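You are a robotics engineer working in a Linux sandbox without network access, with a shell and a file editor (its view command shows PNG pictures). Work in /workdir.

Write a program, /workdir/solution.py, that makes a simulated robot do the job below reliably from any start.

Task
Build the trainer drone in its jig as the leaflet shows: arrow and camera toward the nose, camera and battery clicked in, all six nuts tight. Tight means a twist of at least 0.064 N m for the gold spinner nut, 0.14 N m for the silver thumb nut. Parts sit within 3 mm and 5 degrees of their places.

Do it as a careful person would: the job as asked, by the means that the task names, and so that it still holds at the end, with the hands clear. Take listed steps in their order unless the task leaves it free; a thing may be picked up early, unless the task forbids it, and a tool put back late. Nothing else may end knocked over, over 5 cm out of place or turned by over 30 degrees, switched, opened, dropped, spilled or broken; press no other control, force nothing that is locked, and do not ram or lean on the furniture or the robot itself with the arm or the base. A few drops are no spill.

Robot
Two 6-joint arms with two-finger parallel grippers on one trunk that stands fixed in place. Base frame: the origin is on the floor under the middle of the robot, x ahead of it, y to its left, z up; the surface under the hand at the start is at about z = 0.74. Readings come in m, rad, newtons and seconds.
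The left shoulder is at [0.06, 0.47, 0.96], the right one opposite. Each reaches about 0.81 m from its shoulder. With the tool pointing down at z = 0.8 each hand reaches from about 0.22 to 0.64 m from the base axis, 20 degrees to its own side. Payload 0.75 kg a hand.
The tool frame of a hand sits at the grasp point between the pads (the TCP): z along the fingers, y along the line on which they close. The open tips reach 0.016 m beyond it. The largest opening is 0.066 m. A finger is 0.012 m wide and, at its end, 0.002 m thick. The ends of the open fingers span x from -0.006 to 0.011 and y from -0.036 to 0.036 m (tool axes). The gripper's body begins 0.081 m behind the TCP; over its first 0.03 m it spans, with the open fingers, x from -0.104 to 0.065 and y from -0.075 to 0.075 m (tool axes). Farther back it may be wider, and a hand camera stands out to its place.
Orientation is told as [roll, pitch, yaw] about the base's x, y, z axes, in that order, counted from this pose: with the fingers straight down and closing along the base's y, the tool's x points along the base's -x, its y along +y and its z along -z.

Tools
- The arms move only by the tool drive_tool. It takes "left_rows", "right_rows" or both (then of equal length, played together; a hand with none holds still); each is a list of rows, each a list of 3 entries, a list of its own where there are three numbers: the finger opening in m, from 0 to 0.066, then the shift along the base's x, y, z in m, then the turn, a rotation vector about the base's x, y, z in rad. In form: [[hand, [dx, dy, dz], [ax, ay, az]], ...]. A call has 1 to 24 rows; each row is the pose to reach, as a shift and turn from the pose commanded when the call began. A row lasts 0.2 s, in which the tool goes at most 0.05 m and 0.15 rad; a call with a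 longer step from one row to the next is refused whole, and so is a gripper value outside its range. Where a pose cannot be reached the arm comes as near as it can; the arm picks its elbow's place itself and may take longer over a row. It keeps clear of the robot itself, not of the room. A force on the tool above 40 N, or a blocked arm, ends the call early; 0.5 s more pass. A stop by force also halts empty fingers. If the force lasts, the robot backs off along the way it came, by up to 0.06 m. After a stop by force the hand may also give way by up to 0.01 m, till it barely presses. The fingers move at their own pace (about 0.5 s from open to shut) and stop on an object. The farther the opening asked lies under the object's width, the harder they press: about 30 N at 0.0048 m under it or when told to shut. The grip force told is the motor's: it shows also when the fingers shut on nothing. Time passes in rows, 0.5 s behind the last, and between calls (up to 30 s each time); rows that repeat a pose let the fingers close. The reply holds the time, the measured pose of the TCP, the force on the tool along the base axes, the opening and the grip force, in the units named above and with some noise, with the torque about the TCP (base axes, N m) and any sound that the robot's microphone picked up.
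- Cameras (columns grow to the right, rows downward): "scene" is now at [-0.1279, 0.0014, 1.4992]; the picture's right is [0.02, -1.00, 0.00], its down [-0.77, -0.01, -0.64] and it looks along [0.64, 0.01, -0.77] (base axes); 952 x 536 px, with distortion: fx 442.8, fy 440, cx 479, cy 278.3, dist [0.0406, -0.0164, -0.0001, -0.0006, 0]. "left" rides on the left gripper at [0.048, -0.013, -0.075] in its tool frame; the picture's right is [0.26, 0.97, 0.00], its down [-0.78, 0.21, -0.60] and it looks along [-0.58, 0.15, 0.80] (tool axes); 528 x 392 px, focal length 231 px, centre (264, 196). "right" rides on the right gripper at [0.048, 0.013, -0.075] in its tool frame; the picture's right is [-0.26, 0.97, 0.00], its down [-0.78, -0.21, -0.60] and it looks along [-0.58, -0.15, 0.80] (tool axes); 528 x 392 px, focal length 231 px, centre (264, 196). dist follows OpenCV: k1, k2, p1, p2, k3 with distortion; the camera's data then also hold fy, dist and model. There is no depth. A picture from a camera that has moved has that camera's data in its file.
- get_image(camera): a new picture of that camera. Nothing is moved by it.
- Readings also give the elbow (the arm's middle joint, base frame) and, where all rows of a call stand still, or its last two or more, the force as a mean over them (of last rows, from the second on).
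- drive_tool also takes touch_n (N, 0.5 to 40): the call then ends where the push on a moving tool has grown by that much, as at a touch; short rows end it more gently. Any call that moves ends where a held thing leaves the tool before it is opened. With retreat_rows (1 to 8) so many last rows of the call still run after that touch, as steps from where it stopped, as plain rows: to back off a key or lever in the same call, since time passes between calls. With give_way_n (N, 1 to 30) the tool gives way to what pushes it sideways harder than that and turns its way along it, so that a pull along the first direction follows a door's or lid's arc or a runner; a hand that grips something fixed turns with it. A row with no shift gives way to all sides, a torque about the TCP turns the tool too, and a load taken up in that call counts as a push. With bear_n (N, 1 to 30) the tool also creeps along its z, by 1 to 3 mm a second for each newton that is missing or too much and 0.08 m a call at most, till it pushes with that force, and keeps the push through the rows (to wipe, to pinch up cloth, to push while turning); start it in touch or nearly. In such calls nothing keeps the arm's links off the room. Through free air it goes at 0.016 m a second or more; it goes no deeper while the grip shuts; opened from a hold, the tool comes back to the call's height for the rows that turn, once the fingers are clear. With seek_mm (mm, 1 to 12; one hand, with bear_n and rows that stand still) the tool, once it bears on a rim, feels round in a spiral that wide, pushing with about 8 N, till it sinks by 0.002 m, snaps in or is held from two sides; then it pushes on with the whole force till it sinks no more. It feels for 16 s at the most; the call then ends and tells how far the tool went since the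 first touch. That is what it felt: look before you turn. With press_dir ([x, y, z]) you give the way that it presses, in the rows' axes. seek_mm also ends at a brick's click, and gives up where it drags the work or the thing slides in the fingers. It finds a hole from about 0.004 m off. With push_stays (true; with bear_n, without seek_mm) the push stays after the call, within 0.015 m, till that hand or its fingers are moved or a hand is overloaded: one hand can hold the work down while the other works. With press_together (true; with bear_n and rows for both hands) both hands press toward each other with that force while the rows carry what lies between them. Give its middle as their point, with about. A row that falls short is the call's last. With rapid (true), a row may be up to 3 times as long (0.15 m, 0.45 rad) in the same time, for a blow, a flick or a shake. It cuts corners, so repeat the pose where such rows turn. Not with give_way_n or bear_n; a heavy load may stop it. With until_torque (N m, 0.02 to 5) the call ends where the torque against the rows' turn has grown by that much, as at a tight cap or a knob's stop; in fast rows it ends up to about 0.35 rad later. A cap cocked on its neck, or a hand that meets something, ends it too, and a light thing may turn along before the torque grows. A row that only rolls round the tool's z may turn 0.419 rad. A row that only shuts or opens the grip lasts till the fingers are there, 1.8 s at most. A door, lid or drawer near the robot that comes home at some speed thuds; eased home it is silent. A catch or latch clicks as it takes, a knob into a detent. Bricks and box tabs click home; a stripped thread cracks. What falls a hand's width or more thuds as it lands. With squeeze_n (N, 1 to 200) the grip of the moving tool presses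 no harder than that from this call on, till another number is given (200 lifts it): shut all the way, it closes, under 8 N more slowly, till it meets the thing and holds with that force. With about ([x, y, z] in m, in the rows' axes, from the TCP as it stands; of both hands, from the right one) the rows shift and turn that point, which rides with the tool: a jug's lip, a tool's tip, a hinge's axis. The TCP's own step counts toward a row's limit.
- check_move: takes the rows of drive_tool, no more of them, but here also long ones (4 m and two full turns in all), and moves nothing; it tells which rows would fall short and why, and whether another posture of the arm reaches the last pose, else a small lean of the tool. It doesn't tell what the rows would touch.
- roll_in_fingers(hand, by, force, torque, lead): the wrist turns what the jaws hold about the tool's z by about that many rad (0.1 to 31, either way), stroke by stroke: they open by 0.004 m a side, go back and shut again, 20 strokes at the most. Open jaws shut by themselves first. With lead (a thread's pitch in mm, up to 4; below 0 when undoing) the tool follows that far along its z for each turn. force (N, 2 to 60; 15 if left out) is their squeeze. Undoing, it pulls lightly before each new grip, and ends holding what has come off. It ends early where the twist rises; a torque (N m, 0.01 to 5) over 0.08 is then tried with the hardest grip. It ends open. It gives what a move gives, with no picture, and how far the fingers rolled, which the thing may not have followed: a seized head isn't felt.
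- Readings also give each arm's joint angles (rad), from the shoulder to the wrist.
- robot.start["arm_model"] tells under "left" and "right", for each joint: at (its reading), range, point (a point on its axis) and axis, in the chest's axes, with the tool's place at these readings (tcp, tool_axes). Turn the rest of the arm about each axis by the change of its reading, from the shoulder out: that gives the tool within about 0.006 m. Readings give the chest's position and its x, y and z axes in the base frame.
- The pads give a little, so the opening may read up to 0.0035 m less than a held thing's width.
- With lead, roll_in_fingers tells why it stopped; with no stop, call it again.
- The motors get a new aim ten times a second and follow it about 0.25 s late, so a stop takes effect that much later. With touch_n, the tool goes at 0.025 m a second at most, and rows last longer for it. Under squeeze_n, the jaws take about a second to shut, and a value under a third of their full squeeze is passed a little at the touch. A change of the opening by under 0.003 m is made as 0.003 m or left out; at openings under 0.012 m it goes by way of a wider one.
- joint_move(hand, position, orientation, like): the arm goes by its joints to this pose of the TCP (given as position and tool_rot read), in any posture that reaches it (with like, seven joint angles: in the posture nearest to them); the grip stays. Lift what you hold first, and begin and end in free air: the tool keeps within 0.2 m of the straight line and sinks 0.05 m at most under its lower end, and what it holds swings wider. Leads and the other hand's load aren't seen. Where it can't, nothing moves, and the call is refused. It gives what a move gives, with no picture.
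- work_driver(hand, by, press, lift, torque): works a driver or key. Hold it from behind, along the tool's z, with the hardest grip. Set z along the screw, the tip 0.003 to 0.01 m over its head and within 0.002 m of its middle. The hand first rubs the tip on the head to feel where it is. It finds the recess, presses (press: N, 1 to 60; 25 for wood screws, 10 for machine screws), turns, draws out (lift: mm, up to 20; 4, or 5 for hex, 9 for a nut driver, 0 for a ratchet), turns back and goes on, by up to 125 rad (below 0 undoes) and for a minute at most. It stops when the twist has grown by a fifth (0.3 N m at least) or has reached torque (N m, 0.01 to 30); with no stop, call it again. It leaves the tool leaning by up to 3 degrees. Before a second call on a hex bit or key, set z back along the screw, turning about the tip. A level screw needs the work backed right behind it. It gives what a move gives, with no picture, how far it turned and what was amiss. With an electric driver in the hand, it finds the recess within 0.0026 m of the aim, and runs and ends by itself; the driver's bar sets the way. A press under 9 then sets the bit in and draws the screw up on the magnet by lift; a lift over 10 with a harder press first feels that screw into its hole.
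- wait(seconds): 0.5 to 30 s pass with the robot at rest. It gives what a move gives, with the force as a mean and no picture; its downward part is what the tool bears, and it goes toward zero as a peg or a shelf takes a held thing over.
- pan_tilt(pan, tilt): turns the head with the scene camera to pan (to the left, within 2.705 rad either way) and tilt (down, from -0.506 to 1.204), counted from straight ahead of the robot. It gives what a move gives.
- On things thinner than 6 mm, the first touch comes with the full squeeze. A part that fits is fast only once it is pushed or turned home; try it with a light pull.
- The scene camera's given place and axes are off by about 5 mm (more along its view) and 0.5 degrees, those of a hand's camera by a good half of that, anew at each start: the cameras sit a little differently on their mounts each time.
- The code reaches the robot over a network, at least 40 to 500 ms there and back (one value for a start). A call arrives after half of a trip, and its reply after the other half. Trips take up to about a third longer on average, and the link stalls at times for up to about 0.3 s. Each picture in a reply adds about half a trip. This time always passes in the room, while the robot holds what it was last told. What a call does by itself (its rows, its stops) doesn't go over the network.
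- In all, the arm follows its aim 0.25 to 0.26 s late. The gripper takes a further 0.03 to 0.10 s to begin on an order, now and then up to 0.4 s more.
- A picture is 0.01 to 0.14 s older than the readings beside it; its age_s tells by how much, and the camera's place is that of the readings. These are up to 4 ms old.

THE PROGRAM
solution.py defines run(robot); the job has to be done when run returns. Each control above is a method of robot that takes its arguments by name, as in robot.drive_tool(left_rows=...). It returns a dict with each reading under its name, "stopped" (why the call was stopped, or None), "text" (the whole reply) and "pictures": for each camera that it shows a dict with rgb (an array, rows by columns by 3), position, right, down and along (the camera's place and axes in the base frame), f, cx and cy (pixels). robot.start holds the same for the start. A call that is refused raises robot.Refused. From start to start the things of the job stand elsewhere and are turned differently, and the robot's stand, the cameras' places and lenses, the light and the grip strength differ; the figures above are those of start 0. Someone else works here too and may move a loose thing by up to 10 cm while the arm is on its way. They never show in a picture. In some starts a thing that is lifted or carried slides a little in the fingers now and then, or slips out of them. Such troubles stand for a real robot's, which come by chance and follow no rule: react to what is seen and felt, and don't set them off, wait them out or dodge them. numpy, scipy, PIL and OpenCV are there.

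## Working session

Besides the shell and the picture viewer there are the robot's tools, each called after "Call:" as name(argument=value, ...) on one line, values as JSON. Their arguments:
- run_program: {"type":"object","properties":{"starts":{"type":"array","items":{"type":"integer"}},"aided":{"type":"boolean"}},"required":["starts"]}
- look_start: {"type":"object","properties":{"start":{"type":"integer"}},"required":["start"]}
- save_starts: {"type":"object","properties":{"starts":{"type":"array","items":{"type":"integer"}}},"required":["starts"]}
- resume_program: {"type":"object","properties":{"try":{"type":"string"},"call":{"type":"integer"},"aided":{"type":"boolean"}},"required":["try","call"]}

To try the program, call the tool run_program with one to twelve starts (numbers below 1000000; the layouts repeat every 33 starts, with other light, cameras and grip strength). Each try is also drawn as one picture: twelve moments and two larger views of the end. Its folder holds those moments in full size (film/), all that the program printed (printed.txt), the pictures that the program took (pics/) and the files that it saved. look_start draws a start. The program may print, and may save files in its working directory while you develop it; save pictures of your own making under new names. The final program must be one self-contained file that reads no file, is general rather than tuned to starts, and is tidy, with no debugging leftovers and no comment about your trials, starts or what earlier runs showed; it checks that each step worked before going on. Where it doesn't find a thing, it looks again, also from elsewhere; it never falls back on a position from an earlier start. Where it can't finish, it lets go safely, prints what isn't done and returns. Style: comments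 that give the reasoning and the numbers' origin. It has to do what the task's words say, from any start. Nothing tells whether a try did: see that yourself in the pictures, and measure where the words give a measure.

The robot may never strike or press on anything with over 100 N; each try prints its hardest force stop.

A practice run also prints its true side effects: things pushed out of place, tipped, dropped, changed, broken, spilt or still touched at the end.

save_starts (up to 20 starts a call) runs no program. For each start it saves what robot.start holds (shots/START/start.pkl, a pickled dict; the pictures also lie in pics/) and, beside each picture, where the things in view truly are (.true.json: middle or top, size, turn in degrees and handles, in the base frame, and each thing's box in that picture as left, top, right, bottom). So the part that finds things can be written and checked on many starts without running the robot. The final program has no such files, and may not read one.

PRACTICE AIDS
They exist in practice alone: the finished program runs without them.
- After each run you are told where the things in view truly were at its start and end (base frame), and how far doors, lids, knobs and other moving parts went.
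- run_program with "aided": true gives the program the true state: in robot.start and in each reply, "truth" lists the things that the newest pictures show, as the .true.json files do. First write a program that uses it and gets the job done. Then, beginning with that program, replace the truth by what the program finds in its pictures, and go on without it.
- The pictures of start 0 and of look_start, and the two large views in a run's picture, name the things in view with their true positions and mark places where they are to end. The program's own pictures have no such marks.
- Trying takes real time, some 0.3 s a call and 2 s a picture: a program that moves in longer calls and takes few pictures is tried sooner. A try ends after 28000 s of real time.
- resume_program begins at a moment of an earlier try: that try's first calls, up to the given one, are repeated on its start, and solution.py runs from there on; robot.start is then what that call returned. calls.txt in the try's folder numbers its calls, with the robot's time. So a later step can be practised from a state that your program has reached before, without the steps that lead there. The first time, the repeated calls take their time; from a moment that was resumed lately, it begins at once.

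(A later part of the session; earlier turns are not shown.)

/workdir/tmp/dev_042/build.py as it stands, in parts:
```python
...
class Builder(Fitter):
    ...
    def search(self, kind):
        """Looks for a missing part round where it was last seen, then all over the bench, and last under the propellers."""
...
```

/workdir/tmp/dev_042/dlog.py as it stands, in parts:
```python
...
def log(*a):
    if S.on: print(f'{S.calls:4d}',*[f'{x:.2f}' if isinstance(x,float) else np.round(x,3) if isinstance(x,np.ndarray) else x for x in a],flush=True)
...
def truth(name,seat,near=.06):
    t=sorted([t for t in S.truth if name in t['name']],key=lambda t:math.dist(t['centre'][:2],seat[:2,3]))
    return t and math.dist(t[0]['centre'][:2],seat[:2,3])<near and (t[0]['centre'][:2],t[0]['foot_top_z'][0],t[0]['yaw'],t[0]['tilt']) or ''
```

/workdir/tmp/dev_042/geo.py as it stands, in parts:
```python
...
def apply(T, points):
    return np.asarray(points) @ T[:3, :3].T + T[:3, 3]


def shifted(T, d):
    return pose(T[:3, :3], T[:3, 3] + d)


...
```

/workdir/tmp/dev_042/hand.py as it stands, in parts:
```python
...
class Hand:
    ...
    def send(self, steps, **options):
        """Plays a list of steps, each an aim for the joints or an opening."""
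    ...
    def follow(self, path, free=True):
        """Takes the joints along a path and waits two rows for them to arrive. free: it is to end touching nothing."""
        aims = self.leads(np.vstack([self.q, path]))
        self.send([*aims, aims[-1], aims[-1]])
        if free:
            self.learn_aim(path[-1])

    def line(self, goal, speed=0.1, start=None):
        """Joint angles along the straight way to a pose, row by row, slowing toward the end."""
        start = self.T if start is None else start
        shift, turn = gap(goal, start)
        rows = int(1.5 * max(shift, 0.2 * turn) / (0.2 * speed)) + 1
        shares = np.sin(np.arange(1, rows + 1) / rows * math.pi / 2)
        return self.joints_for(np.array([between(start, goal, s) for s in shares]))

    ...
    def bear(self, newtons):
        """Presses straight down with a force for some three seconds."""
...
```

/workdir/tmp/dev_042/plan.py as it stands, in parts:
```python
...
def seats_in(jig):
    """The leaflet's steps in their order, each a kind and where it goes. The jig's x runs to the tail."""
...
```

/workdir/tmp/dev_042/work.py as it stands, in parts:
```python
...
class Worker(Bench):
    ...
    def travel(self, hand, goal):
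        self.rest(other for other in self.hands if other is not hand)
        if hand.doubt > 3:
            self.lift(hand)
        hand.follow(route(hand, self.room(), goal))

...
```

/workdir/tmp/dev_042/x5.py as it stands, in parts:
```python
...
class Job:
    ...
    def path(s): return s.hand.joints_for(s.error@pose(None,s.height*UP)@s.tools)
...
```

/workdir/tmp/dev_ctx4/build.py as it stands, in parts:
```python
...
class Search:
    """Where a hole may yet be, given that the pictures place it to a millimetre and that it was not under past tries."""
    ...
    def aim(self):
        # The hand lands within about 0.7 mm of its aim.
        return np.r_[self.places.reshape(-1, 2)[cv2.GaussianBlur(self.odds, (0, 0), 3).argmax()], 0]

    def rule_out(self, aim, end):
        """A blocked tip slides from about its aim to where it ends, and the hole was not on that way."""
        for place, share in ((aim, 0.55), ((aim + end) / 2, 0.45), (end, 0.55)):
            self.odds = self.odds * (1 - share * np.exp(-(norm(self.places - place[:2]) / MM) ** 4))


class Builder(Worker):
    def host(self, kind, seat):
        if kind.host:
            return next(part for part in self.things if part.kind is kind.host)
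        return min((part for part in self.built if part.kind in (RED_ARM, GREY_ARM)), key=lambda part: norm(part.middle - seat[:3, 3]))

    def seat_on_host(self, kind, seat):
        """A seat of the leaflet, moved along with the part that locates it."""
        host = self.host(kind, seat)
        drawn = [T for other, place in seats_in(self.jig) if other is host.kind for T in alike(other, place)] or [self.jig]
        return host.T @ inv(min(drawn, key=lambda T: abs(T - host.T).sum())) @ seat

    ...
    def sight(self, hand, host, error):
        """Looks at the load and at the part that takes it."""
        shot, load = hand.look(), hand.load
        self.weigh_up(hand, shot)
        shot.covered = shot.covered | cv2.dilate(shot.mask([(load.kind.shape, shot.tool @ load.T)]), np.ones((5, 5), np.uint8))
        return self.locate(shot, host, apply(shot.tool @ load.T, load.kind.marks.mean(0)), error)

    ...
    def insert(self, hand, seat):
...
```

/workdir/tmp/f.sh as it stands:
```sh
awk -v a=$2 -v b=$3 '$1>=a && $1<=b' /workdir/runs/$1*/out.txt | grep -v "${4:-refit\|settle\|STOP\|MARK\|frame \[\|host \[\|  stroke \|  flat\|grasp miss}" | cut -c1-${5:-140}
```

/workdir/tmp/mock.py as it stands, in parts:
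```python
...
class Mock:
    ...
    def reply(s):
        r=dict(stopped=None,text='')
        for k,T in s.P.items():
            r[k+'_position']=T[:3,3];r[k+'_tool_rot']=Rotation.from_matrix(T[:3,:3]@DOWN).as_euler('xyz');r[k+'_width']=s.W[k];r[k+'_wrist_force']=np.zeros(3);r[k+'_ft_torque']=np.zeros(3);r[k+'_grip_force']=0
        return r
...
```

```bash
cd /workdir; f(){ bash tmp/f.sh $1 $2 $3 'refit\|settle\|STOP\|MARK\|  flat\|grasp miss\|frame \[\|inspect\|closed\|slid' 110 | cut -c2-; }; f 042_start123 352 485 | grep -v "host" | head -75; f 042_start127 385 575 | grep "move\|seen\|down\|bear\|TROU"
```

```text
355 move camera right 0.19 True [424.9 0.0 766.2 | -0.0 -0.0 -0.1] hold [ 0.  0. 17.] lean 17.94
364 in hand [-0.3 0.2 -1.3 | -0.0 -0.1 -0.5] 0.54 20.90
366 in hand [-0.3 -0.0 0.3 | -0.0 -0.2 -0.0] 0.66 20.90
368 in hand [-0.3 -0.0 0.2 | -0.1 -0.2 0.1] 0.66 20.90
370 peck [0. 0.] [-0.3 -1.   7. ] [1.1 0.6 5. ] inf
372 peck [-0.25  0.25] [-1.2  0.6  5.7] [0.8 1.1 4.9] inf
374 peck [-0.25 -0.25] [-0.7 -0.9  4.9] [-0.4 -0.2  4.8] inf
376 peck [ 0.75 -0.5 ] [ 0.5 -1.8  6.4] [1.  1.1 5.2] inf
377 in hand [0.1 0.1 -0.3 | -0.1 -0.2 0.4] 0.66 20.90
377 seen 3 [1.5 0.9 6.2]
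379 peck [-0.25  0.75] [-0.6  0.2  8.7] [-0.3  0.9  5.9] inf
381 peck [ 1.   -0.75] [-0.1 -1.4  7.7] [2.3 1.  6.3] inf
383 peck [-1.75 -0.25] [-2.6 -0.5  8. ] [-1.   2.6  6.6] inf
385 peck [ 1.5 -1. ] [ 2.2 -0.5  9.4] [3.9 1.  7.1] inf
386 in hand [0.0 0.1 -0.3 | -0.2 -0.2 0.4] 0.66 20.90
386 seen 7 [4.1 0.9 6.9]
388 peck [0.25 1.75] [-1.1  2.7 12.3] [1.1 3.6 6.6] inf
390 peck [ 1. -1.] [ 1.2 -1.3  7.2] [2.5 0.3 6. ] inf
392 peck [-1.5 -1. ] [-2.4 -1.1  7.4] [-0.7  1.2  6.2] inf
394 peck [-1.   -1.75] [-0.5 -3.1 11.1] [0.7 1.2 6.2] inf
395 in hand [0.1 0.0 -0.4 | 0.0 -0.2 0.5] 0.68 20.90
395 seen 11 [0.6 1.6 6.4]
397 peck [-1.25 -1.75] [-1.4 -1.7  9.3] [0.1 0.5 5.9] inf
399 peck [ 1.25 -2.  ] [ 1.8 -3.7  8.9] [ 2.6 -0.4  6.4] inf
401 peck [0.75 2.  ] [ 0.7  0.8 10.4] [3.2 4.2 6.8] inf
403 peck [-2.25  1.  ] [-3.1  2.3 12.8] [-0.9  4.4  6.6] inf
404 in hand [0.0 0.0 -0.4 | 0.0 -0.2 0.8] 0.68 20.90
404 seen 15 [-1.7  4.5  6.6]
406 peck [-2.25  0.75] [-1.1  0.9  9.3] [0.3 3.  6.9] inf
408 peck [ 0.5 -2. ] [ 1.7 -0.8 12. ] [2.9 1.1 7. ] inf
410 peck [ 0.25 -2.25] [-0.3 -3.1  7. ] [ 1.4 -0.2  6. ] inf
412 peck [-2.5  0.5] [-1.3  0.3  8.1] [-0.5  3.   6.8] inf
413 in hand [0.1 0.1 -0.5 | -0.2 -0.2 0.6] 0.66 20.90
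413 seen 19 [-0.4  2.6  6.8]
415 peck [-1.5  -1.75] [-1.9 -0.6 10.3] [-0.5  0.7  5.8] inf
417 peck [-1.25 -2.  ] [-2.1 -2.9  9.2] [0.7 0.1 6. ] inf
419 peck [-2.75  1.  ] [-2.6  1.5  9.5] [-1.7  3.4  6.8] inf
421 peck [ 1.  -2.5] [-0.7 -3.5  8.9] [ 0.7 -0.7  6. ] inf
422 in hand [0.1 0.0 -0.4 | 0.0 -0.2 0.7] 0.66 20.90
422 seen 23 [ 1.5 -0.1  6. ]
422 TROUBLE the camera does not go in 
428 in hand [0.8 0.1 -1.2 | 0.0 0.1 0.6] 0.63 20.90
429 set down [1.7 -0.4 0.8 | -0.1 -0.4 0.1]
436 move camera right 0.59 True [424.9 0.0 766.2 | -0.0 -0.0 -0.1] hold [ 0.  0. 17.] lean 18.00
445 in hand [0.6 0.2 -0.6 | 0.1 -0.5 -0.0] 0.55 20.90
448 in hand [-0.8 0.0 2.3 | 0.0 -0.6 -0.0] 0.63 20.90
450 in hand [-0.8 0.0 2.3 | 0.1 -0.6 0.0] 0.64 20.90
452 peck [0. 0.] [-1.1  0.   9.2] [0.6 0.9 6.1] inf
454 peck [ 0.25 -0.5 ] [ 0.1 -0.   6.4] [0.7 0.6 5.8] inf
456 peck [ 0. -1.] [-1.5 -1.2  5.4] [-0.1 -0.2  5.6] inf
458 peck [ 0.75 -1.  ] [ 0.3 -2.3  7.2] [1.6 0.8 6.3] inf
459 in hand [-0.9 0.0 2.1 | 0.1 -0.5 0.2] 0.67 20.90
459 seen 3 [1.1 0.7 6.4]
461 peck [-1.  1.] [-1.1 -0.4  8. ] [0.5 1.7 7.1] inf
463 peck [ 1. -1.] [ 1.4 -1.2  8.7] [ 2.5 -0.2  6.3] inf
465 peck [-1.25  1.25] [-0.3  2.9 10.6] [0.8 3.1 7. ] inf
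467 peck [-1.25  1.  ] [-2.1 -0.5  9.4] [-0.2  1.2  6.3] inf
468 in hand [-0.7 0.1 1.8 | 0.1 -0.5 -0.1] 0.67 20.90
468 seen 7 [-0.4  1.1  6.6]
470 peck [ 0.   -1.25] [-0.4 -1.7  6.8] [ 0.1 -0.7  6.5] inf
472 peck [-1.5   1.25] [-2.4 -0.6  9.3] [-0.5  1.2  7. ] inf
474 peck [1.75 0.75] [ 1.6  2.5 10.5] [2.8 4.1 6.9] inf
476 peck [-1.75  1.5 ] [-2.1 -0.3  4.8] [-1.1  0.1  2.6] inf
477 in hand [-0.7 0.1 1.7 | 0.2 -0.5 -0.1] 0.66 20.90
477 seen 11 [-1.   0.5  2.6]
478 bear 12 [417.035   1.324 797.43 ] [-6.4 -5.7 16.8]
479 bear 16 [417.406   1.482 797.207] [-8.4 -8.2 19.5]
480 bear 20 [417.992   1.428 797.178] [-12.2 -15.2  23.1]
481 SOUND heard: snap
481 bear 24 [418.101   1.507 796.186] [-16.1 -20.9  28. ]
482 bear 1 [417.448   1.129 796.431] [-5.1 -8.2  8.5]
482 down [0.5 0.6 0.7 | -0.0 -0.4 0.1]
386 set down [0.1 -0.3 -1.9 | -0.1 0.3 -0.0]
392 move camera left 0.40 True [475.3 0.3 766.2 | -0.1 -0.0 -0.1] hold [ 0.  0. 17.] lean 23.99
413 seen 3 [-0.6  1.4  7.8]
422 seen 7 [ 2.9 -4.6  8.8]
431 seen 11 [ 1.2 -4.2  8. ]
440 seen 15 [ 4.  -2.9  8.5]
449 seen 19 [-1.2  0.3  7.7]
458 seen 23 [ 5.  -1.6  8.5]
458 TROUBLE the camera does not go in 
463 set down [0.7 1.3 0.8 | 0.1 -0.4 -0.1]
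470 move camera left 0.80 True [475.3 0.3 766.2 | -0.1 -0.0 -0.1] hold [ 0.  0. 17.] lean 24.01
492 seen 3 [ 2.4 -2.5  6.5]
501 seen 7 [ 1.4 -3.4  6.7]
510 seen 11 [ 2.  -3.8  6.9]
519 seen 15 [ 2.3 -1.6  7.2]
528 seen 19 [-1.9  0.4  6.2]
537 seen 23 [ 1.3 -4.4  6.8]
537 TROUBLE the camera does not go in 
541 set down [0.8 -3.5 -0.2 | -0.6 -0.2 0.1]
548 move camera left 1.20 True [475.3 0.3 766.2 | -0.1 -0.0 -0.1] hold [ 0.  0. 17.] lean 24.01
567 seen 1 [-0.9  1.2  1.2]
568 bear 12 [468.225  -1.384 796.576] [-10.    8.9  16.2]
569 bear 16 [468.926  -1.393 796.18 ] [-17.   20.2  19.6]
570 bear 20 [469.237  -1.604 795.102] [-14.2  13.3  23.3]
571 bear 1 [468.799  -0.975 795.757] [-12.5  17.5   8.6]
571 down [0.7 1.2 -0.0 | -0.1 0.1 0.4]
```

```bash
cd /workdir; cat > tmp/so.py <<'E'
import glob,re,collections,sys,numpy as np
np.set_printoptions(precision=1,suppress=True,linewidth=220)
R=collections.defaultdict(list)
for batch in sys.argv[1:]:
    for d in sorted(glob.glob(f'/workdir/runs/{batch}*')):
        for l in open(d+'/out.txt'):
            m=re.match(r'\s*(\d+) move (.*?) (left|right) \S+ \S+ \[(.*?)\|(.*?)\]',l)
            if m: kind=m[2].replace('red ','').replace('grey ','').replace('blue ','').replace('white ','');side=m[3];n=0;seat=np.array(m[4].split(),float);yaw=float(m[5].split()[2]);last=None
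            if re.match(r'\s*\d+ peck',l): n+=1
            m=re.match(r'\s*\d+ (seen \d*|probed) ?\[(.*)\]',l)
            if m: last=np.array(m[2].split(),float).reshape(-1,3).mean(0)
            if 'MARK engaged' in l and last is not None: R[kind,side].append([*last,n])
for k,v in sorted(R.items()):
    v=np.array(v);print(k,len(v),'mean',v.mean(0),'sd',v.std(0), 'hard',v[v[:,3]>5][:,:2].round(1).tolist())
E
python tmp/so.py 040 041 042
```

```text
('autopilot board', 'left') 14 mean [-0.3  0.2  1.9  2.4] sd [0.8 1.2 0.7 2.1] hard [[-1.0, 2.6], [-0.1, 1.8], [-1.2, 1.2]]
('autopilot board', 'right') 16 mean [0.1 0.3 1.9 1.4] sd [0.7 0.5 1.  1.5] hard [[-0.8, 0.0]]
('battery', 'left') 6 mean [ 0.4 -0.8  2.4  1.2] sd [1.3 0.9 0.3 0.4] hard []
('battery', 'right') 16 mean [0.  0.3 2.6 1.6] sd [1.  0.5 0.8 1. ] hard []
('battery plate', 'left') 6 mean [-0.4 -0.7  7.4  3.2] sd [1.3 0.7 1.  4. ] hard [[-2.3, 0.0]]
('battery plate', 'right') 24 mean [ 0.2 -0.1  7.   2.1] sd [0.8 0.7 1.6 1.9] hard [[-0.9, 0.3], [0.3, 0.0]]
('bottom plate', 'left') 1 mean [0.  0.2 2.7 6. ] sd [0. 0. 0. 0.] hard [[0.0, 0.2]]
('bottom plate', 'right') 31 mean [ 0.3  0.3 -0.3  1.3] sd [0.6 0.7 0.7 0.8] hard []
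('camera', 'left') 12 mean [ 0.9 -0.4  2.6  5.4] sd [1.2 1.1 0.7 5. ] hard [[3.0, -0.6], [1.9, 0.8], [-0.1, 1.2], [1.5, -0.1]]
('camera', 'right') 21 mean [0.4 0.6 2.  5.4] sd [1.4 0.7 0.7 7.3] hard [[-2.1, -0.2], [-1.0, 0.5], [-1.3, -0.2], [1.4, -0.9], [1.5, -0.3]]
('clamp plate', 'left') 1 mean [-0.8 -0.5 36.8  1. ] sd [0. 0. 0. 0.] hard []
('clamp plate', 'right') 30 mean [ 0.   0.1 37.9  2.5] sd [0.8 0.7 1.9 3. ] hard [[0.6, -0.6], [-0.8, -0.1], [-0.1, -0.4]]
('motor arm', 'left') 33 mean [0.2 0.  0.8 2.6] sd [1.  0.7 1.  2.7] hard [[1.4, 1.6], [-1.2, 0.4], [-0.9, -0.1]]
('motor arm', 'right') 95 mean [0.3 0.1 1.  2.8] sd [0.9 0.9 0.7 3.6] hard [[0.2, -0.8], [-0.4, 1.4], [-1.2, 2.0], [0.1, 0.2], [-0.6, -0.4], [1.9, 0.7], [1.4, -0.1], [-0.1, -1.6], [0.8, -0.2], [-0.2, -1.4], [1.9, -0.5]]
('propeller', 'left') 58 mean [ 0.2 -0.   8.5  2.4] sd [1.1 1.1 1.4 2.7] hard [[1.3, 1.7], [1.9, 1.2], [1.5, 1.5], [1.2, 0.9], [0.2, 1.3], [-0.5, 0.6]]
('propeller', 'right') 30 mean [0.2 0.3 7.7 2.2] sd [0.9 0.8 1.5 3.2] hard [[0.7, -0.3], [1.8, -0.5]]
('spinner nut', 'left') 41 mean [ 0.3 -0.2  0.1  3.7] sd [0.8 1.  1.2 3.9] hard [[0.2, -1.2], [-1.3, -0.8], [-1.0, -1.5], [-0.8, 2.1], [0.6, 1.5]]
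('spinner nut', 'right') 26 mean [0.1 0.6 0.1 3.9] sd [0.8 0.7 1.1 4.3] hard [[1.0, 0.8], [0.2, 2.1], [1.7, 1.2], [-1.8, 1.1]]
('thumb nut', 'left') 41 mean [ 0.4 -0.   1.4  3.6] sd [0.8 1.  0.9 4. ] hard [[1.1, 0.4], [1.8, -0.9], [1.4, 2.0], [1.4, -1.4], [-0.9, 0.0], [-2.0, 0.9]]
('thumb nut', 'right') 16 mean [0.5 0.3 1.2 2.1] sd [0.8 0.7 1.  1.3] hard [[0.6, 0.1]]
```

```bash
cd /workdir; grep -h "MARK held" runs/042_start123/out.txt | sed -n 7,10p;  grep -h "MARK held" runs/042_start127/out.txt | sed -n 7,11p; grep -h "MARK held\|move camera" runs/042_start132/out.txt | sed -n 7,12p; for s in 123 127 132; do grep -h "move camera" runs/042_start$s/out.txt | cut -c1-60; done
```

```text
 313 MARK held clock 626 cpu 61 wall 437 step 5
 345 MARK held clock 695 cpu 66 wall 471 step 6
 364 MARK held clock 739 cpu 68 wall 490 step 6
 445 MARK held clock 894 cpu 72 wall 554 step 6
 293 MARK held clock 567 cpu 49 wall 378 step 4
 321 MARK held clock 619 cpu 53 wall 406 step 5
 364 MARK held clock 708 cpu 58 wall 448 step 6
 382 MARK held clock 747 cpu 61 wall 469 step 6
 399 MARK held clock 781 cpu 64 wall 484 step 6
 298 MARK held clock 614 cpu 57 wall 413 step 5
 323 move camera left 2.48 False [580.0 95.5 740.0 | -0.0 -0.0 -90.0] hold [-4.55  0.   16.4 ] lean 30.02
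 333 MARK held clock 698 cpu 63 wall 453 step 6
 343 move camera left 0.82 True [426.1 -49.1 766.1 | -0.1 -0.1 -0.7] hold [ 0.  0. 17.] lean 36.00
 353 MARK held clock 742 cpu 65 wall 473 step 6
 427 move camera left 1.02 True [426.1 -49.1 766.1 | -0.1 -0.1 -0.7] hold [ 0.  0. 17.] lean 35.97
 335 move camera right 2.47 False [444.6 -160.0 740.0 | 0.0 
 355 move camera right 0.19 True [424.9 0.0 766.2 | -0.0 -0.
 436 move camera right 0.59 True [424.9 0.0 766.2 | -0.0 -0.
 357 move camera left 3.59 False [523.4 164.6 750.6 | -69.3 
 374 move camera left 1.99 False [427.7 183.9 740.0 | 0.0 0.
 392 move camera left 0.40 True [475.3 0.3 766.2 | -0.1 -0.0
 470 move camera left 0.80 True [475.3 0.3 766.2 | -0.1 -0.0
 548 move camera left 1.20 True [475.3 0.3 766.2 | -0.1 -0.0
 323 move camera left 2.48 False [580.0 95.5 740.0 | -0.0 -0
 343 move camera left 0.82 True [426.1 -49.1 766.1 | -0.1 -0
 427 move camera left 1.02 True [426.1 -49.1 766.1 | -0.1 -0
 510 move camera left 1.42 True [426.1 -49.1 766.1 | -0.1 -0
```

```bash
cd /workdir; cat > dev/x10.py <<'E'
from build import *
import x3
def trial(b,hand,seat,variant,error):
    load=hand.load;kind=load.kind;host=b.host(kind,seat);search=Search()
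    E=[error]
    tool=lambda height,aside=0: shifted(E[0]@seat,height*UP+aside)@inv(load.T)
    offset=lambda: apply(hand.T@load.T,kind.mates)-apply(E[0]@seat,kind.mates)
    hand.go(shifted(hand.T,0.025*UP),0.06)
    hand.go(tool(kind.entry+0.015),0.05)
    hand.go(tool(kind.entry+0.004),0.05)
    E[0]=b.sight(hand,host,E[0])
    for attempt in range(5):
        aside=search.aim()
        above=tool(kind.entry+0.004,aside);below=tool({'B':-0.012}.get(variant,-0.003),aside)
        hand.follow(np.vstack([hand.line(above,0.04),hand.line(below,0.03,above)]),free=False)
        o=offset()[0]*1e3;txt=''
        if offset()[:,2].max()>kind.inside and variant in 'CDE':
            try: hand.send([hand.opening]*(12 if variant=='E' else 2),bear_n=8,press_dir=[0,0,-1],**({} if variant=='E' else dict(seek_mm=4 if variant=='C' else 9)))
            except Stopped as e: txt=str(e)[:200]
            txt+=' '.join(l[:200] for l in hand.reply['text'].split('\n') if not l.startswith(('left','right','clock','chest','head')))
            o2=offset()[0]*1e3
            hand.bear(1)
            log('  try',variant,attempt,o.round(1),o2.round(1),txt)
            if offset()[:,2].max()>kind.inside: hand.go(shifted(hand.T,0.02*UP),0.06)
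        else: log('  try',variant,attempt,o.round(1))
        if offset()[:,2].max()<kind.inside:
            E[0]=b.sight(hand,host,E[0]);log('RESULT',variant,attempt+1,(offset()[0]*1e3).round(1));return E[0]
        search.rule_out(aside,offset().mean(0))
    log('RESULT',variant,'X');return E[0]
def exp(b):
    hand=next(h for h in b.hands if h.load);load=hand.load
    kind,seat=seats_in(b.jig)[6];seat=b.seat_on_host(kind,seat)
    b.travel(hand,shifted(seat,(kind.entry+.015)*UP)@inv(load.T))
    error=b.sight(hand,b.host(kind,seat),np.eye(4))
    for rnd in range(4):
        for v in 'ABECD':
            error=trial(b,hand,seat,v,error)
            if hand.clicked: log('clicked');return
def run(robot):
    t=robot.start['clock']
    key=min([(739,'042_start123/marks/364.pkl'),(781,'042_start127/marks/399.pkl'),(1e4,'')],key=lambda k:abs(k[0]-t))[1]
    if abs(robot.start['right_position'][1])>0.25 and t<760: key='042_start132/marks/353.pkl' if robot.start['left_width']<0.03 else key
    x3.run(robot,key,then=exp)
E
cat > solution.py <<'E'
import sys;sys.path.insert(0,'/workdir/dev')
import x10
def run(robot): x10.run(robot)
E
python - <<'E'
import re
s=open('/workdir/dev/x10.py').read()
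a=s.index("    key=min(");b=s.index("    x3.run(")
s=s[:a]+"    key='042_start123/marks/364.pkl' if robot.start['right_width']<0.03 else '042_start127/marks/399.pkl' if t>762 else '042_start132/marks/353.pkl'\n"+s[b:]
open('/workdir/dev/x10.py','w').write(s)
E
grep -n "^36[3-5] " runs/042_start123/calls.txt; grep -n "^399 " runs/042_start127/calls.txt;  grep -n "^353 " runs/042_start132/calls.txt
```

```text
363:363 739.3 s drive_tool
364:364 739.4 s get_image
365:365 745.1 s drive_tool
399:399 780.7 s get_image
353:353 742.0 s get_image
```

Call:
resume_program(try="042_start123", call=364)

```text
start 123: the program ran to its end; ended at 869 s after 53 calls; force stops 1, the hardest at 40 N; side effects: tq camera is still touched; picture: runs/043_start123/film.png
truly, at the start (base frame, m): bottom plate middle [0.484, -0.291, 0.774], turned 107.0 degrees; red motor arm middle [0.383, -0.2, 0.76], turned -2.0 degrees; red motor arm middle [0.328, -0.415, 0.76], turned 157.0 degrees; grey motor arm middle [0.51, -0.497, 0.76], turned -176.0 degrees; grey motor arm middle [0.316, -0.098, 0.76], turned 78.0 degrees; clamp plate middle [0.649, -0.024, 0.76], turned 15.0 degrees; autopilot board middle [0.298, 0.176, 0.748], turned 136.0 degrees; battery plate middle [0.558, -0.38, 0.755], turned -91.0 degrees; white propeller middle [0.444, 0.364, 0.75], turned -5.0 degrees; blue propeller middle [0.586, 0.379, 0.764], turned 0.0 degrees; white propeller middle [0.468, 0.24, 0.75], turned -3.0 degrees; blue propeller middle [0.586, 0.243, 0.764], turned 0.0 degrees; yellow camera middle [0.363, 0.093, 0.751], turned -63.0 degrees; silver thumb nut middle [0.592, 0.128, 0.746], turned 54.0 degrees; silver thumb nut middle [0.309, 0.315, 0.746], turned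 28.0 degrees; trainer battery middle [0.319, 0.016, 0.756], turned -82.0 degrees
truly, at the end (base frame, m): bottom plate middle [0.493, 0.0, 0.791], turned -90.0 degrees; red motor arm middle [0.452, 0.053, 0.787], turned 134.0 degrees; red motor arm middle [0.452, -0.053, 0.787], turned -135.0 degrees; grey motor arm middle [0.558, -0.053, 0.787], turned -45.0 degrees; grey motor arm middle [0.557, 0.053, 0.787], turned 46.0 degrees; clamp plate middle [0.505, 0.0, 0.787], turned -90.0 degrees; autopilot board middle [0.298, 0.176, 0.748], turned 136.0 degrees; battery plate middle [0.558, -0.38, 0.755], turned -91.0 degrees; white propeller middle [0.444, 0.364, 0.75], turned -5.0 degrees; blue propeller middle [0.586, 0.379, 0.764], turned 0.0 degrees; white propeller middle [0.468, 0.24, 0.75], turned -3.0 degrees; blue propeller middle [0.586, 0.243, 0.764], turned 0.0 degrees; yellow camera middle [0.424, -0.002, 0.787], turned -89.0 degrees; silver thumb nut middle [0.592, 0.128, 0.746], turned 54.0 degrees; silver thumb nut middle [0.309, 0.315, 0.746], turned 28.0 degrees; trainer battery middle [0.319, 0.016, 0.756], turned -82.0 degrees
```

Call:
resume_program(try="042_start127", call=399)

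```text
start 127: the program ran to its end; ended at 941 s after 66 calls; force stops 0; side effects: none; picture: runs/044_start127/film.png
truly, at the start (base frame, m): bottom plate middle [0.566, -0.184, 0.777], turned 112.0 degrees; red motor arm middle [0.436, -0.428, 0.76], turned -57.0 degrees; red motor arm middle [0.401, -0.23, 0.76], turned -1.0 degrees; grey motor arm middle [0.445, -0.299, 0.76], turned -1.0 degrees; grey motor arm middle [0.339, -0.097, 0.76], turned 98.0 degrees; clamp plate middle [0.602, -0.506, 0.755], turned 100.0 degrees; autopilot board middle [0.496, 0.474, 0.748], turned -165.0 degrees; battery plate middle [0.62, -0.301, 0.755], turned -93.0 degrees; white propeller middle [0.504, 0.377, 0.764], turned 0.0 degrees; blue propeller middle [0.636, 0.379, 0.764], turned 0.0 degrees; white propeller middle [0.519, 0.243, 0.75], turned 2.0 degrees; blue propeller middle [0.636, 0.243, 0.764], turned 0.0 degrees; yellow camera middle [0.406, 0.018, 0.751], turned 148.0 degrees; silver thumb nut middle [0.461, 0.138, 0.746], turned 104.0 degrees; silver thumb nut middle [0.39, 0.33, 0.746], turned 129.0 degrees; trainer battery middle [0.418, -0.131, 0.756], turned 24.0 degrees
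truly, at the end (base frame, m): bottom plate middle [0.573, 0.182, 0.787], turned -64.0 degrees; red motor arm middle [0.533, -0.13, 0.754], turned -143.0 degrees; red motor arm middle [0.516, 0.207, 0.774], turned 162.0 degrees; grey motor arm middle [0.614, -0.104, 0.771], turned -48.0 degrees; grey motor arm middle [0.578, 0.116, 0.754], turned 60.0 degrees; clamp plate middle [0.583, 0.188, 0.788], turned 116.0 degrees; autopilot board middle [0.496, 0.474, 0.748], turned -165.0 degrees; battery plate middle [0.62, -0.301, 0.755], turned -93.0 degrees; white propeller middle [0.504, 0.377, 0.764], turned 0.0 degrees; blue propeller middle [0.636, 0.379, 0.764], turned 0.0 degrees; white propeller middle [0.518, 0.243, 0.754], turned 3.0 degrees; blue propeller middle [0.636, 0.244, 0.763], turned 4.0 degrees; yellow camera middle [0.518, 0.15, 0.765], turned -64.0 degrees; silver thumb nut middle [0.461, 0.138, 0.746], turned 104.0 degrees; silver thumb nut middle [0.39, 0.33, 0.746], turned 129.0 degrees; trainer battery middle [0.416, -0.133, 0.756], turned 23.0 degrees
```

Call:
resume_program(try="042_start132", call=353)

```text
start 132: the program ran to its end; ended at 789 s after 20 calls; force stops 1, the hardest at 40 N; side effects: tq camera is still touched; picture: runs/045_start132/film.png
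truly, at the start (base frame, m): bottom plate middle [0.665, -0.165, 0.767], turned -176.0 degrees; red motor arm middle [0.364, -0.246, 0.76], turned -1.0 degrees; red motor arm middle [0.363, -0.144, 0.76], turned 82.0 degrees; grey motor arm middle [0.422, -0.346, 0.76], turned 76.0 degrees; grey motor arm middle [0.367, -0.516, 0.76], turned 72.0 degrees; clamp plate middle [0.533, -0.26, 0.765], turned -58.0 degrees; autopilot board middle [0.345, -0.029, 0.748], turned -146.0 degrees; battery plate middle [0.642, -0.459, 0.751], turned -84.0 degrees; white propeller middle [0.454, 0.327, 0.764], turned 0.0 degrees; blue propeller middle [0.586, 0.329, 0.764], turned 0.0 degrees; white propeller middle [0.454, 0.191, 0.764], turned 0.0 degrees; blue propeller middle [0.573, 0.205, 0.75], turned 6.0 degrees; yellow camera middle [0.354, 0.054, 0.751], turned 157.0 degrees; silver thumb nut middle [0.408, 0.092, 0.746], turned 147.0 degrees; silver thumb nut middle [0.523, 0.429, 0.746], turned -35.0 degrees; trainer battery middle [0.323, -0.381, 0.756], turned 45.0 degrees
truly, at the end (base frame, m): bottom plate middle [0.494, -0.051, 0.791], turned -90.0 degrees; red motor arm middle [0.452, -0.103, 0.787], turned -136.0 degrees; red motor arm middle [0.453, 0.003, 0.787], turned 135.0 degrees; grey motor arm middle [0.558, 0.003, 0.787], turned 46.0 degrees; grey motor arm middle [0.558, -0.103, 0.787], turned -45.0 degrees; clamp plate middle [0.506, -0.051, 0.787], turned -90.0 degrees; autopilot board middle [0.345, -0.029, 0.748], turned -146.0 degrees; battery plate middle [0.642, -0.459, 0.751], turned -84.0 degrees; white propeller middle [0.454, 0.327, 0.764], turned 0.0 degrees; blue propeller middle [0.586, 0.329, 0.764], turned 0.0 degrees;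 white propeller middle [0.454, 0.191, 0.764], turned 0.0 degrees; blue propeller middle [0.573, 0.205, 0.75], turned 6.0 degrees; yellow camera middle [0.426, -0.051, 0.786], turned -90.0 degrees; trainer battery middle [0.323, -0.381, 0.756], turned 45.0 degrees; gold spinner nut middle [0.356, 0.126, 0.747], turned 30.0 degrees; gold spinner nut middle [0.297, 0.245, 0.747], turned 166.0 degrees
```

```bash
cd /workdir; for r in 043 044 045; do echo == $r; grep -v "frame \[\|host \[\|slid\|  bear\|bear 1" runs/$r*/out.txt | cut -c1-260; done
```

```text
== 043
 366 in hand [-0.3 0.0 0.2 | -0.1 -0.2 0.1] 0.65 20.90
 370 in hand [-0.3 -0.0 0.2 | -0.1 -0.2 0.2] 0.64 20.90
 371   try A 0 [0.5 0.6 5. ]
 372   try A 1 [-0.4  0.1  4.9]
 373   try A 2 [0.3 0.5 4.8]
 374   try A 3 [-1.2  0.8  4.5]
 375   try A 4 [-1.9  0.2  3.7]
 375 RESULT A X
 379 in hand [-0.3 0.0 0.2 | -0.1 -0.2 0.3] 0.63 20.90
 380   try B 0 [0.1 2.  4.6]
 381   try B 1 [1.1 2.  4.6]
 382   try B 2 [0.1 1.9 4.6]
 383   try B 3 [1.9 1.4 4.7]
 384   try B 4 [1.  1.9 4.5]
 384 RESULT B X
 388 in hand [-0.3 0.0 -0.0 | -0.2 -0.3 0.8] 0.65 20.90
 391   try E 0 [0.6 1.2 4.4] [0.9 1.2 4.5] 
 395   try E 1 [1.6 2.9 6.1] [1.9 3.1 6. ] 
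 399   try E 2 [0.5 0.6 4.4] [0.8 0.8 4.5] 
 403   try E 3 [1.2 1.1 4.4] [1.4 1.1 4.5] 
 407   try E 4 [1.9 0.1 4.6] [2.1 0.4 4.6] 
 408 RESULT E X
 412 in hand [-0.3 0.0 -0.1 | -0.2 -0.3 0.7] 0.64 20.90
 415   try C 0 [0.7 0.3 4.7] [-2.3  0.   1.2] the right tool went since the first touch: [-0.0033, -0.0026, -0.0039]
 416 in hand [-0.4 -0.2 -0.1 | -0.1 -0.3 0.6] 0.65 20.90
 416 RESULT C 1 [-3.  -0.1  1.3]
 417 STOP drive_tool stopped in row 5 (right hand): the force on the tool passed its limit at 40 N (the readings are from after the stop); the commanded pose is now the measured one
Traceback (most recent call last):
  File "/workdir/dev/x3.py", line 29, in run
    then(b) if then else b.build(getattr(b,'done',0))
    ~~~~^^^
  File "/workdir/dev/x10.py", line 37, in exp
    error=trial(b,hand,seat,v,error)
  File "/workdir/dev/x10.py", line 8, in trial
    hand.go(shifted(hand.T,0.025*UP),0.06)
    ~~~~~~~^^^^^^^^^^^^^^^^^^^^^^^^^^^^^^^
  File "/workdir/dev/hand.py", line 152, in go
    self.follow(self.line(goal, speed), free)
    ~~~~~~~~~~~^^^^^^^^^^^^^^^^^^^^^^^^^^^^^^
  File "/workdir/dev/hand.py", line 139, in follow
    self.send([*aims, aims[-1], aims[-1]])
    ~~~~~~~~~^^^^^^^^^^^^^^^^^^^^^^^^^^^^^
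  File "/workdir/dev/hand.py", line 98, in send
    raise Stopped(f'the {self.side} hand was stopped: {self.reply["stopped"]}')
hand.Stopped: the right hand was stopped: stopped in row 5 (right hand): the force on the tool passed its limit at 40 N (the readings are from after the stop); the commanded pose is now the measured one

 417 END rss 111 cpu 1.24 clock 868.90 wall 61.02
== 044
 402 in hand [-0.5 -0.5 2.8 | -0.0 0.0 -1.3] 0.57 20.80
 406 in hand [-0.5 -0.4 3.0 | 0.0 -0.1 -1.0] 0.56 20.80
 407   try A 0 [ 1.9 -3.2  7.5]
 408   try A 1 [ 1.5 -2.7  7.7]
 409   try A 2 [ 2.6 -2.4  7.7]
 410   try A 3 [ 2.2 -0.8  7.9]
 411   try A 4 [ 2.1 -1.8  7.6]
 411 RESULT A X
 415 in hand [-0.1 -0.5 2.5 | -0.1 -0.2 -0.7] 0.57 20.80
 416   try B 0 [ 4.5 -5.6  7.5]
 417   try B 1 [ 3.7 -3.   7.8]
 418   try B 2 [ 4.7 -4.9  7.7]
 419   try B 3 [ 3.7 -4.6  7.7]
 420   try B 4 [ 5.9 -4.1  7.8]
 420 RESULT B X
 424 in hand [-0.5 -0.5 2.7 | 0.1 -0.1 -1.2] 0.58 20.80
 427   try E 0 [0.5 0.4 7.4] [0.8 0.7 7.4] 
 431   try E 1 [ 0.4 -0.3  7.8] [1.3 0.2 8. ] 
 435   try E 2 [ 3.6 -5.   8.2] [ 4.  -5.2  8.1] 
 439   try E 3 [ 2.6 -3.   8.3] [ 2.8 -3.1  8.4] 
 443   try E 4 [ 1.7 -3.2  8.4] [ 1.8 -3.4  8.5] 
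 444 RESULT E X
 448 in hand [-0.6 -0.5 2.1 | -0.0 -0.5 -1.5] 0.55 20.80
 451   try C 0 [ 2.1 -5.1  7. ] [ 3.6 -3.9  5.9] the left tool went since the first touch: [0.0011, 0.0018, -0.001]
 454 STOP drive_tool stopped in row 2 (left hand): it sank and bears again, or is held from two sides; the commanded pose is now the measured one
 454 SOUND heard: snap
 455   try C 1 [ 0.5 -0.2  5.4] [0.6 0.5 0.5] the left hand was stopped: stopped in row 2 (left hand): it sank and bears again, or is held from two sides; the commanded pose is now the measured onethe left tool went since the first touch: [0.0002, 0.0009, -0.0
 456 in hand [0.5 -0.0 -0.7 | -0.1 -0.2 -0.1] 0.59 20.80
 456 RESULT C 2 [1.  1.1 1.3]
 456 clicked
 459 in hand [0.4 0.0 -0.7 | -0.1 -0.2 -0.2] 0.64 20.80
 460 set down [0.8 -4.5 5.6 | -1.0 -0.6 -0.5]
 465 FINISHED ['1 battery plate not fitted', '2 blue propeller not fitted', '2 white propeller not fitted', '1 battery not fitted', '1 autopilot board not fitted', '1 camera not fitted', '4 spinner nut not fitted', '2 thumb nut not fitted']
 465 END rss 157 cpu 2.25 clock 941.30 wall 104.18
== 045
 358 in hand [0.3 -0.1 -0.6 | 0.0 -0.0 -0.4] 0.63 20.80
 362 in hand [0.3 -0.1 -0.6 | -0.1 -0.3 -0.4] 0.63 20.80
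 363   try A 0 [ 1.7 -4.8  7.3]
 364   try A 1 [ 1.7 -4.   7.2]
 365   try A 2 [ 2.2 -3.8  7.2]
 366   try A 3 [ 1.9 -2.   6.6]
 367   try A 4 [ 2.  -1.6  6.2]
 367 RESULT A X
 371 in hand [0.3 -0.1 -0.5 | -0.1 0.0 -0.5] 0.63 20.80
 372   try B 0 [ 1.8 -1.9  7. ]
 373 STOP drive_tool stopped in row 9 (left hand): the force on the tool passed its limit at 40 N (the readings are from after the stop); the commanded pose is now the measured one
Traceback (most recent call last):
  File "/workdir/dev/x3.py", line 29, in run
    then(b) if then else b.build(getattr(b,'done',0))
    ~~~~^^^
  File "/workdir/dev/x10.py", line 37, in exp
    error=trial(b,hand,seat,v,error)
  File "/workdir/dev/x10.py", line 15, in trial
    hand.follow(np.vstack([hand.line(above,0.04),hand.line(below,0.03,above)]),free=False)
    ~~~~~~~~~~~^^^^^^^^^^^^^^^^^^^^^^^^^^^^^^^^^^^^^^^^^^^^^^^^^^^^^^^^^^^^^^^^^^^^^^^^^^^
  File "/workdir/dev/hand.py", line 139, in follow
    self.send([*aims, aims[-1], aims[-1]])
    ~~~~~~~~~^^^^^^^^^^^^^^^^^^^^^^^^^^^^^
  File "/workdir/dev/hand.py", line 98, in send
    raise Stopped(f'the {self.side} hand was stopped: {self.reply["stopped"]}')
hand.Stopped: the left hand was stopped: stopped in row 9 (left hand): the force on the tool passed its limit at 40 N (the readings are from after the stop); the commanded pose is now the measured one

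 373 END rss 114 cpu 0.84 clock 789.10 wall 27.24
```

```bash
cd /workdir; cat > tmp/t80.py <<'E'
import glob,re,sys,numpy as np
np.set_printoptions(precision=1,suppress=True,linewidth=220)
for d in sorted(glob.glob('/workdir/runs/042*')+glob.glob('/workdir/runs/041*')):
    T={}
    for l in open(d+'/truth.txt'):
        c=int(l.split()[0]);m=re.search(r'yellow camera \[(.*?)\] z\[(.*?)\] y(\S+) t(\d+)',l);b=re.search(r'bottom plate \[(.*?)\]',l)
        if m and b: T[c]=np.array(m[1].split(','),float)*1e3-np.array(b[1].split(','),float)*1e3,m[3],m[4]
    kind=None;rows=[]
    def flush():
        if rows: a=np.array(rows);print(d[-12:],side,lean,len(a),'truth-est',a.mean(0),a.std(0),'inhand',ih)
        rows.clear()
    for l in open(d+'/out.txt'):
        m=re.match(r'\s*(\d+) move (.*?) (left|right).*lean (\S+)',l)
        if m: flush();kind=m[2];side=m[3];lean=m[4]
        if 'in hand' in l and kind=='camera' and not rows: ih=l[13:50]
        m=re.match(r'\s*(\d+) seen \d* ?\[(.*)\]',l)
        if m and kind=='camera' and int(m[1]) in T:
            t,yaw,tilt=T[int(m[1])];rows.append(np.r_[t-(-67,0,-10)-np.array(m[2].split(),float),float(yaw)+90,float(tilt)])
    flush()
E
python tmp/t80.py; grep -h "^900 \|^901 \|^902 \|^903 " runs/042_start12[1-5]/truth.txt | grep -o "bottom plate [^;]*\|yellow camera [^;]*" | head
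```

```text
041_start109 left 11.95 2 truth-est [-0.9  2.  -2.2 -1.   1. ] [0.4 0.4 1.5 0.  0. ] inhand [0.2 -0.5 -1.5 | 0.0 1.3 -1.1] 0.50 2
041_start111 right 12.04 1 truth-est [-1.1 -1.6 -1.6  0.   1. ] [0. 0. 0. 0. 0.] inhand [-0.7 0.2 -0.9 | -0.0 0.8 0.5] 0.55 2
041_start112 right 12.02 1 truth-est [ 3.1 -0.8  1.4  0.  10. ] [0. 0. 0. 0. 0.] inhand [-0.0 -0.1 -0.4 | -0.0 -0.0 0.0] 0.56
041_start112 right 6.03 1 truth-est [ 0.   0.  -0.9  0.   2. ] [0. 0. 0. 0. 0.] inhand [0.6 0.0 -1.3 | -0.1 0.3 0.6] 0.52 20
041_start114 left 11.97 2 truth-est [-1.6  0.6 -2.8  0.   1.5] [0.4 0.  0.5 0.  0.5] inhand [-0.4 -0.4 -0.8 | 0.1 -0.7 -0.7] 0.64
041_start115 right 12.01 1 truth-est [ 3.2 -1.8  0.1 -1.   8. ] [0. 0. 0. 0. 0.] inhand [-0.5 -0.2 0.5 | -0.0 -0.2 -0.4] 0.64
041_start116 left 12.01 5 truth-est [-0.9 -0.6 -0.7  0.2  6.8] [0.9 0.3 0.2 0.4 1.2] inhand [0.3 -0.2 -0.8 | 0.0 0.0 -0.1] 0.67 2
041_start117 left 11.98 2 truth-est [ 0.7  1.9 -2.3 -0.5  1. ] [0.3 0.  0.6 0.5 0. ] inhand [0.5 -0.4 -0.9 | 0.0 0.7 -0.7] 0.54 2
041_start118 right 11.91 7 truth-est [-1.6  0.1 -3.5  0.9  0.7] [0.4 0.5 0.4 0.3 0.5] inhand [1.0 0.5 -1.2 | -0.1 1.2 0.9] 0.51 20
041_start118 right 30.02 1 truth-est [-0.3 -0.6 -1.2  0.   1. ] [0. 0. 0. 0. 0.] inhand [0.8 -0.0 -0.2 | 0.1 0.2 0.0] 0.59 20
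041_start119 right 11.92 1 truth-est [ 1.1  0.2 -0.9  0.   1. ] [0. 0. 0. 0. 0.] inhand [-0.2 -0.0 0.2 | -0.0 -0.3 0.2] 0.58 
041_start120 left 11.93 1 truth-est [ 0.3  1.1 -2.2  0.   1. ] [0. 0. 0. 0. 0.] inhand [-0.3 -0.3 -0.8 | 0.2 -0.5 -1.0] 0.60
042_start121 left 11.89 1 truth-est [-0.1  2.1 -3.3  0.   1. ] [0. 0. 0. 0. 0.] inhand [-0.5 -0.3 -0.6 | -0.2 -0.6 -0.7] 0.5
042_start122 left 12.04 1 truth-est [-1.1 -1.6 -2.2  0.   0. ] [0. 0. 0. 0. 0.] inhand [0.3 -0.3 -0.7 | 0.2 0.9 -1.0] 0.49 2
042_start123 right 17.94 6 truth-est [ 0.9 -0.4 -1.2  0.   3.5] [0.5 0.7 0.3 0.  0.5] inhand [0.1 0.1 -0.3 | -0.1 -0.2 0.4] 0.66 2
042_start123 right 18.00 3 truth-est [ 1.4 -0.4 -1.5  0.3  3. ] [0.4 0.2 0.1 0.5 0.8] inhand [-0.9 0.0 2.1 | 0.1 -0.5 0.2] 0.67 20
042_start124 right 17.99 1 truth-est [-2.2 -1.3 -2.3 -1.   3. ] [0. 0. 0. 0. 0.] inhand [1.1 -0.0 -0.9 | 0.2 -0.3 0.6] 0.62 2
042_start125 right 12.02 1 truth-est [ 0.7 -0.2 -1.   0.   1. ] [0. 0. 0. 0. 0.] inhand [0.1 0.2 -0.0 | -0.2 -0.3 0.4] 0.55 2
042_start126 right 12.01 1 truth-est [-2.9 -0.5 -2.4  0.   1. ] [0. 0. 0. 0. 0.] inhand [1.1 0.4 -2.1 | -0.1 1.0 0.5] 0.50 20
042_start127 left 23.99 6 truth-est [ 0.3 -2.4 -2.6 -0.3  1. ] [0.5 0.5 0.7 0.5 0.6] inhand [-0.4 -0.5 2.9 | 0.0 -0.1 -1.1] 0.56 
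042_start127 left 24.01 6 truth-est [ 0.9 -1.9 -1.6 -0.2  0.3] [0.3 0.6 0.3 0.4 0.5] inhand [-0.9 -0.1 -0.6 | -0.0 -0.3 -0.5] 0.6
042_start127 left 24.01 1 truth-est [ 0.9 -1.2 -0.2  0.   1. ] [0. 0. 0. 0. 0.] inhand [-0.3 -0.1 0.2 | 0.1 0.0 -0.7] 0.62 2
042_start128 right 11.95 6 truth-est [-0.   0.  -1.1  0.   4.2] [1.1 0.5 1.  0.  2.7] inhand [0.8 0.2 -1.0 | -0.0 1.1 0.2] 0.55 20
042_start129 left 11.98 6 truth-est [ 0.7 -1.5 -2.7 -0.5  0.5] [0.6 0.3 0.5 0.5 0.5] inhand [0.7 -0.4 -1.0 | -0.0 0.6 -1.0] 0.50 
042_start130 right 11.92 4 truth-est [-1.2  1.8 -1.9  0.   0.2] [0.3 0.3 0.3 0.  0.4] inhand [0.4 0.3 -0.5 | -0.1 -0.1 0.8] 0.55 2
042_start131 right 11.92 6 truth-est [-1.3  0.9 -1.8  0.   0.5] [0.5 0.5 0.4 0.  0.5] inhand [-0.2 0.3 -0.3 | -0.2 -0.3 0.2] 0.55 
042_start132 left 36.00 6 truth-est [-2.5 -0.2 -2.2 -1.   1. ] [0.4 0.3 0.4 0.6 0. ] inhand [0.4 -0.2 -0.6 | 0.1 0.1 -0.5] 0.62 2
042_start132 left 35.97 6 truth-est [-2.4  0.  -2.1 -1.   0.8] [0.5 0.4 0.4 0.  0.7] inhand [0.6 -0.1 -0.1 | 0.1 0.2 -0.5] 0.63 2
042_start132 left 35.96 2 truth-est [-2.1 -0.1 -2.1 -0.5  0. ] [0.6 0.2 0.4 0.5 0. ] inhand [0.2 -0.1 -0.4 | -0.0 0.0 -0.7] 0.64 
bottom plate [0.493, 0.05, 0.791] z[0.764, 0.818] y-90.0 t0
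yellow camera [0.426, 0.051, 0.781] z[0.767, 0.794] y-90.0 t0
bottom plate [0.493, 0.05, 0.791] z[0.764, 0.818] y-90.0 t0
yellow camera [0.426, 0.051, 0.781] z[0.767, 0.794] y-91.0 t0
bottom plate [0.493, 0.05, 0.791] z[0.764, 0.818] y-90.0 t0
yellow camera [0.426, 0.051, 0.781] z[0.767, 0.794] y-90.0 t0
bottom plate [0.493, 0.051, 0.791] z[0.764, 0.818] y-90.0 t0
yellow camera [0.427, 0.051, 0.781] z[0.767, 0.794] y-90.0 t0
bottom plate [0.494, 0.15, 0.791] z[0.764, 0.818] y-90.0 t0
yellow camera [0.427, 0.15, 0.781] z[0.767, 0.794] y-90.0 t0
```

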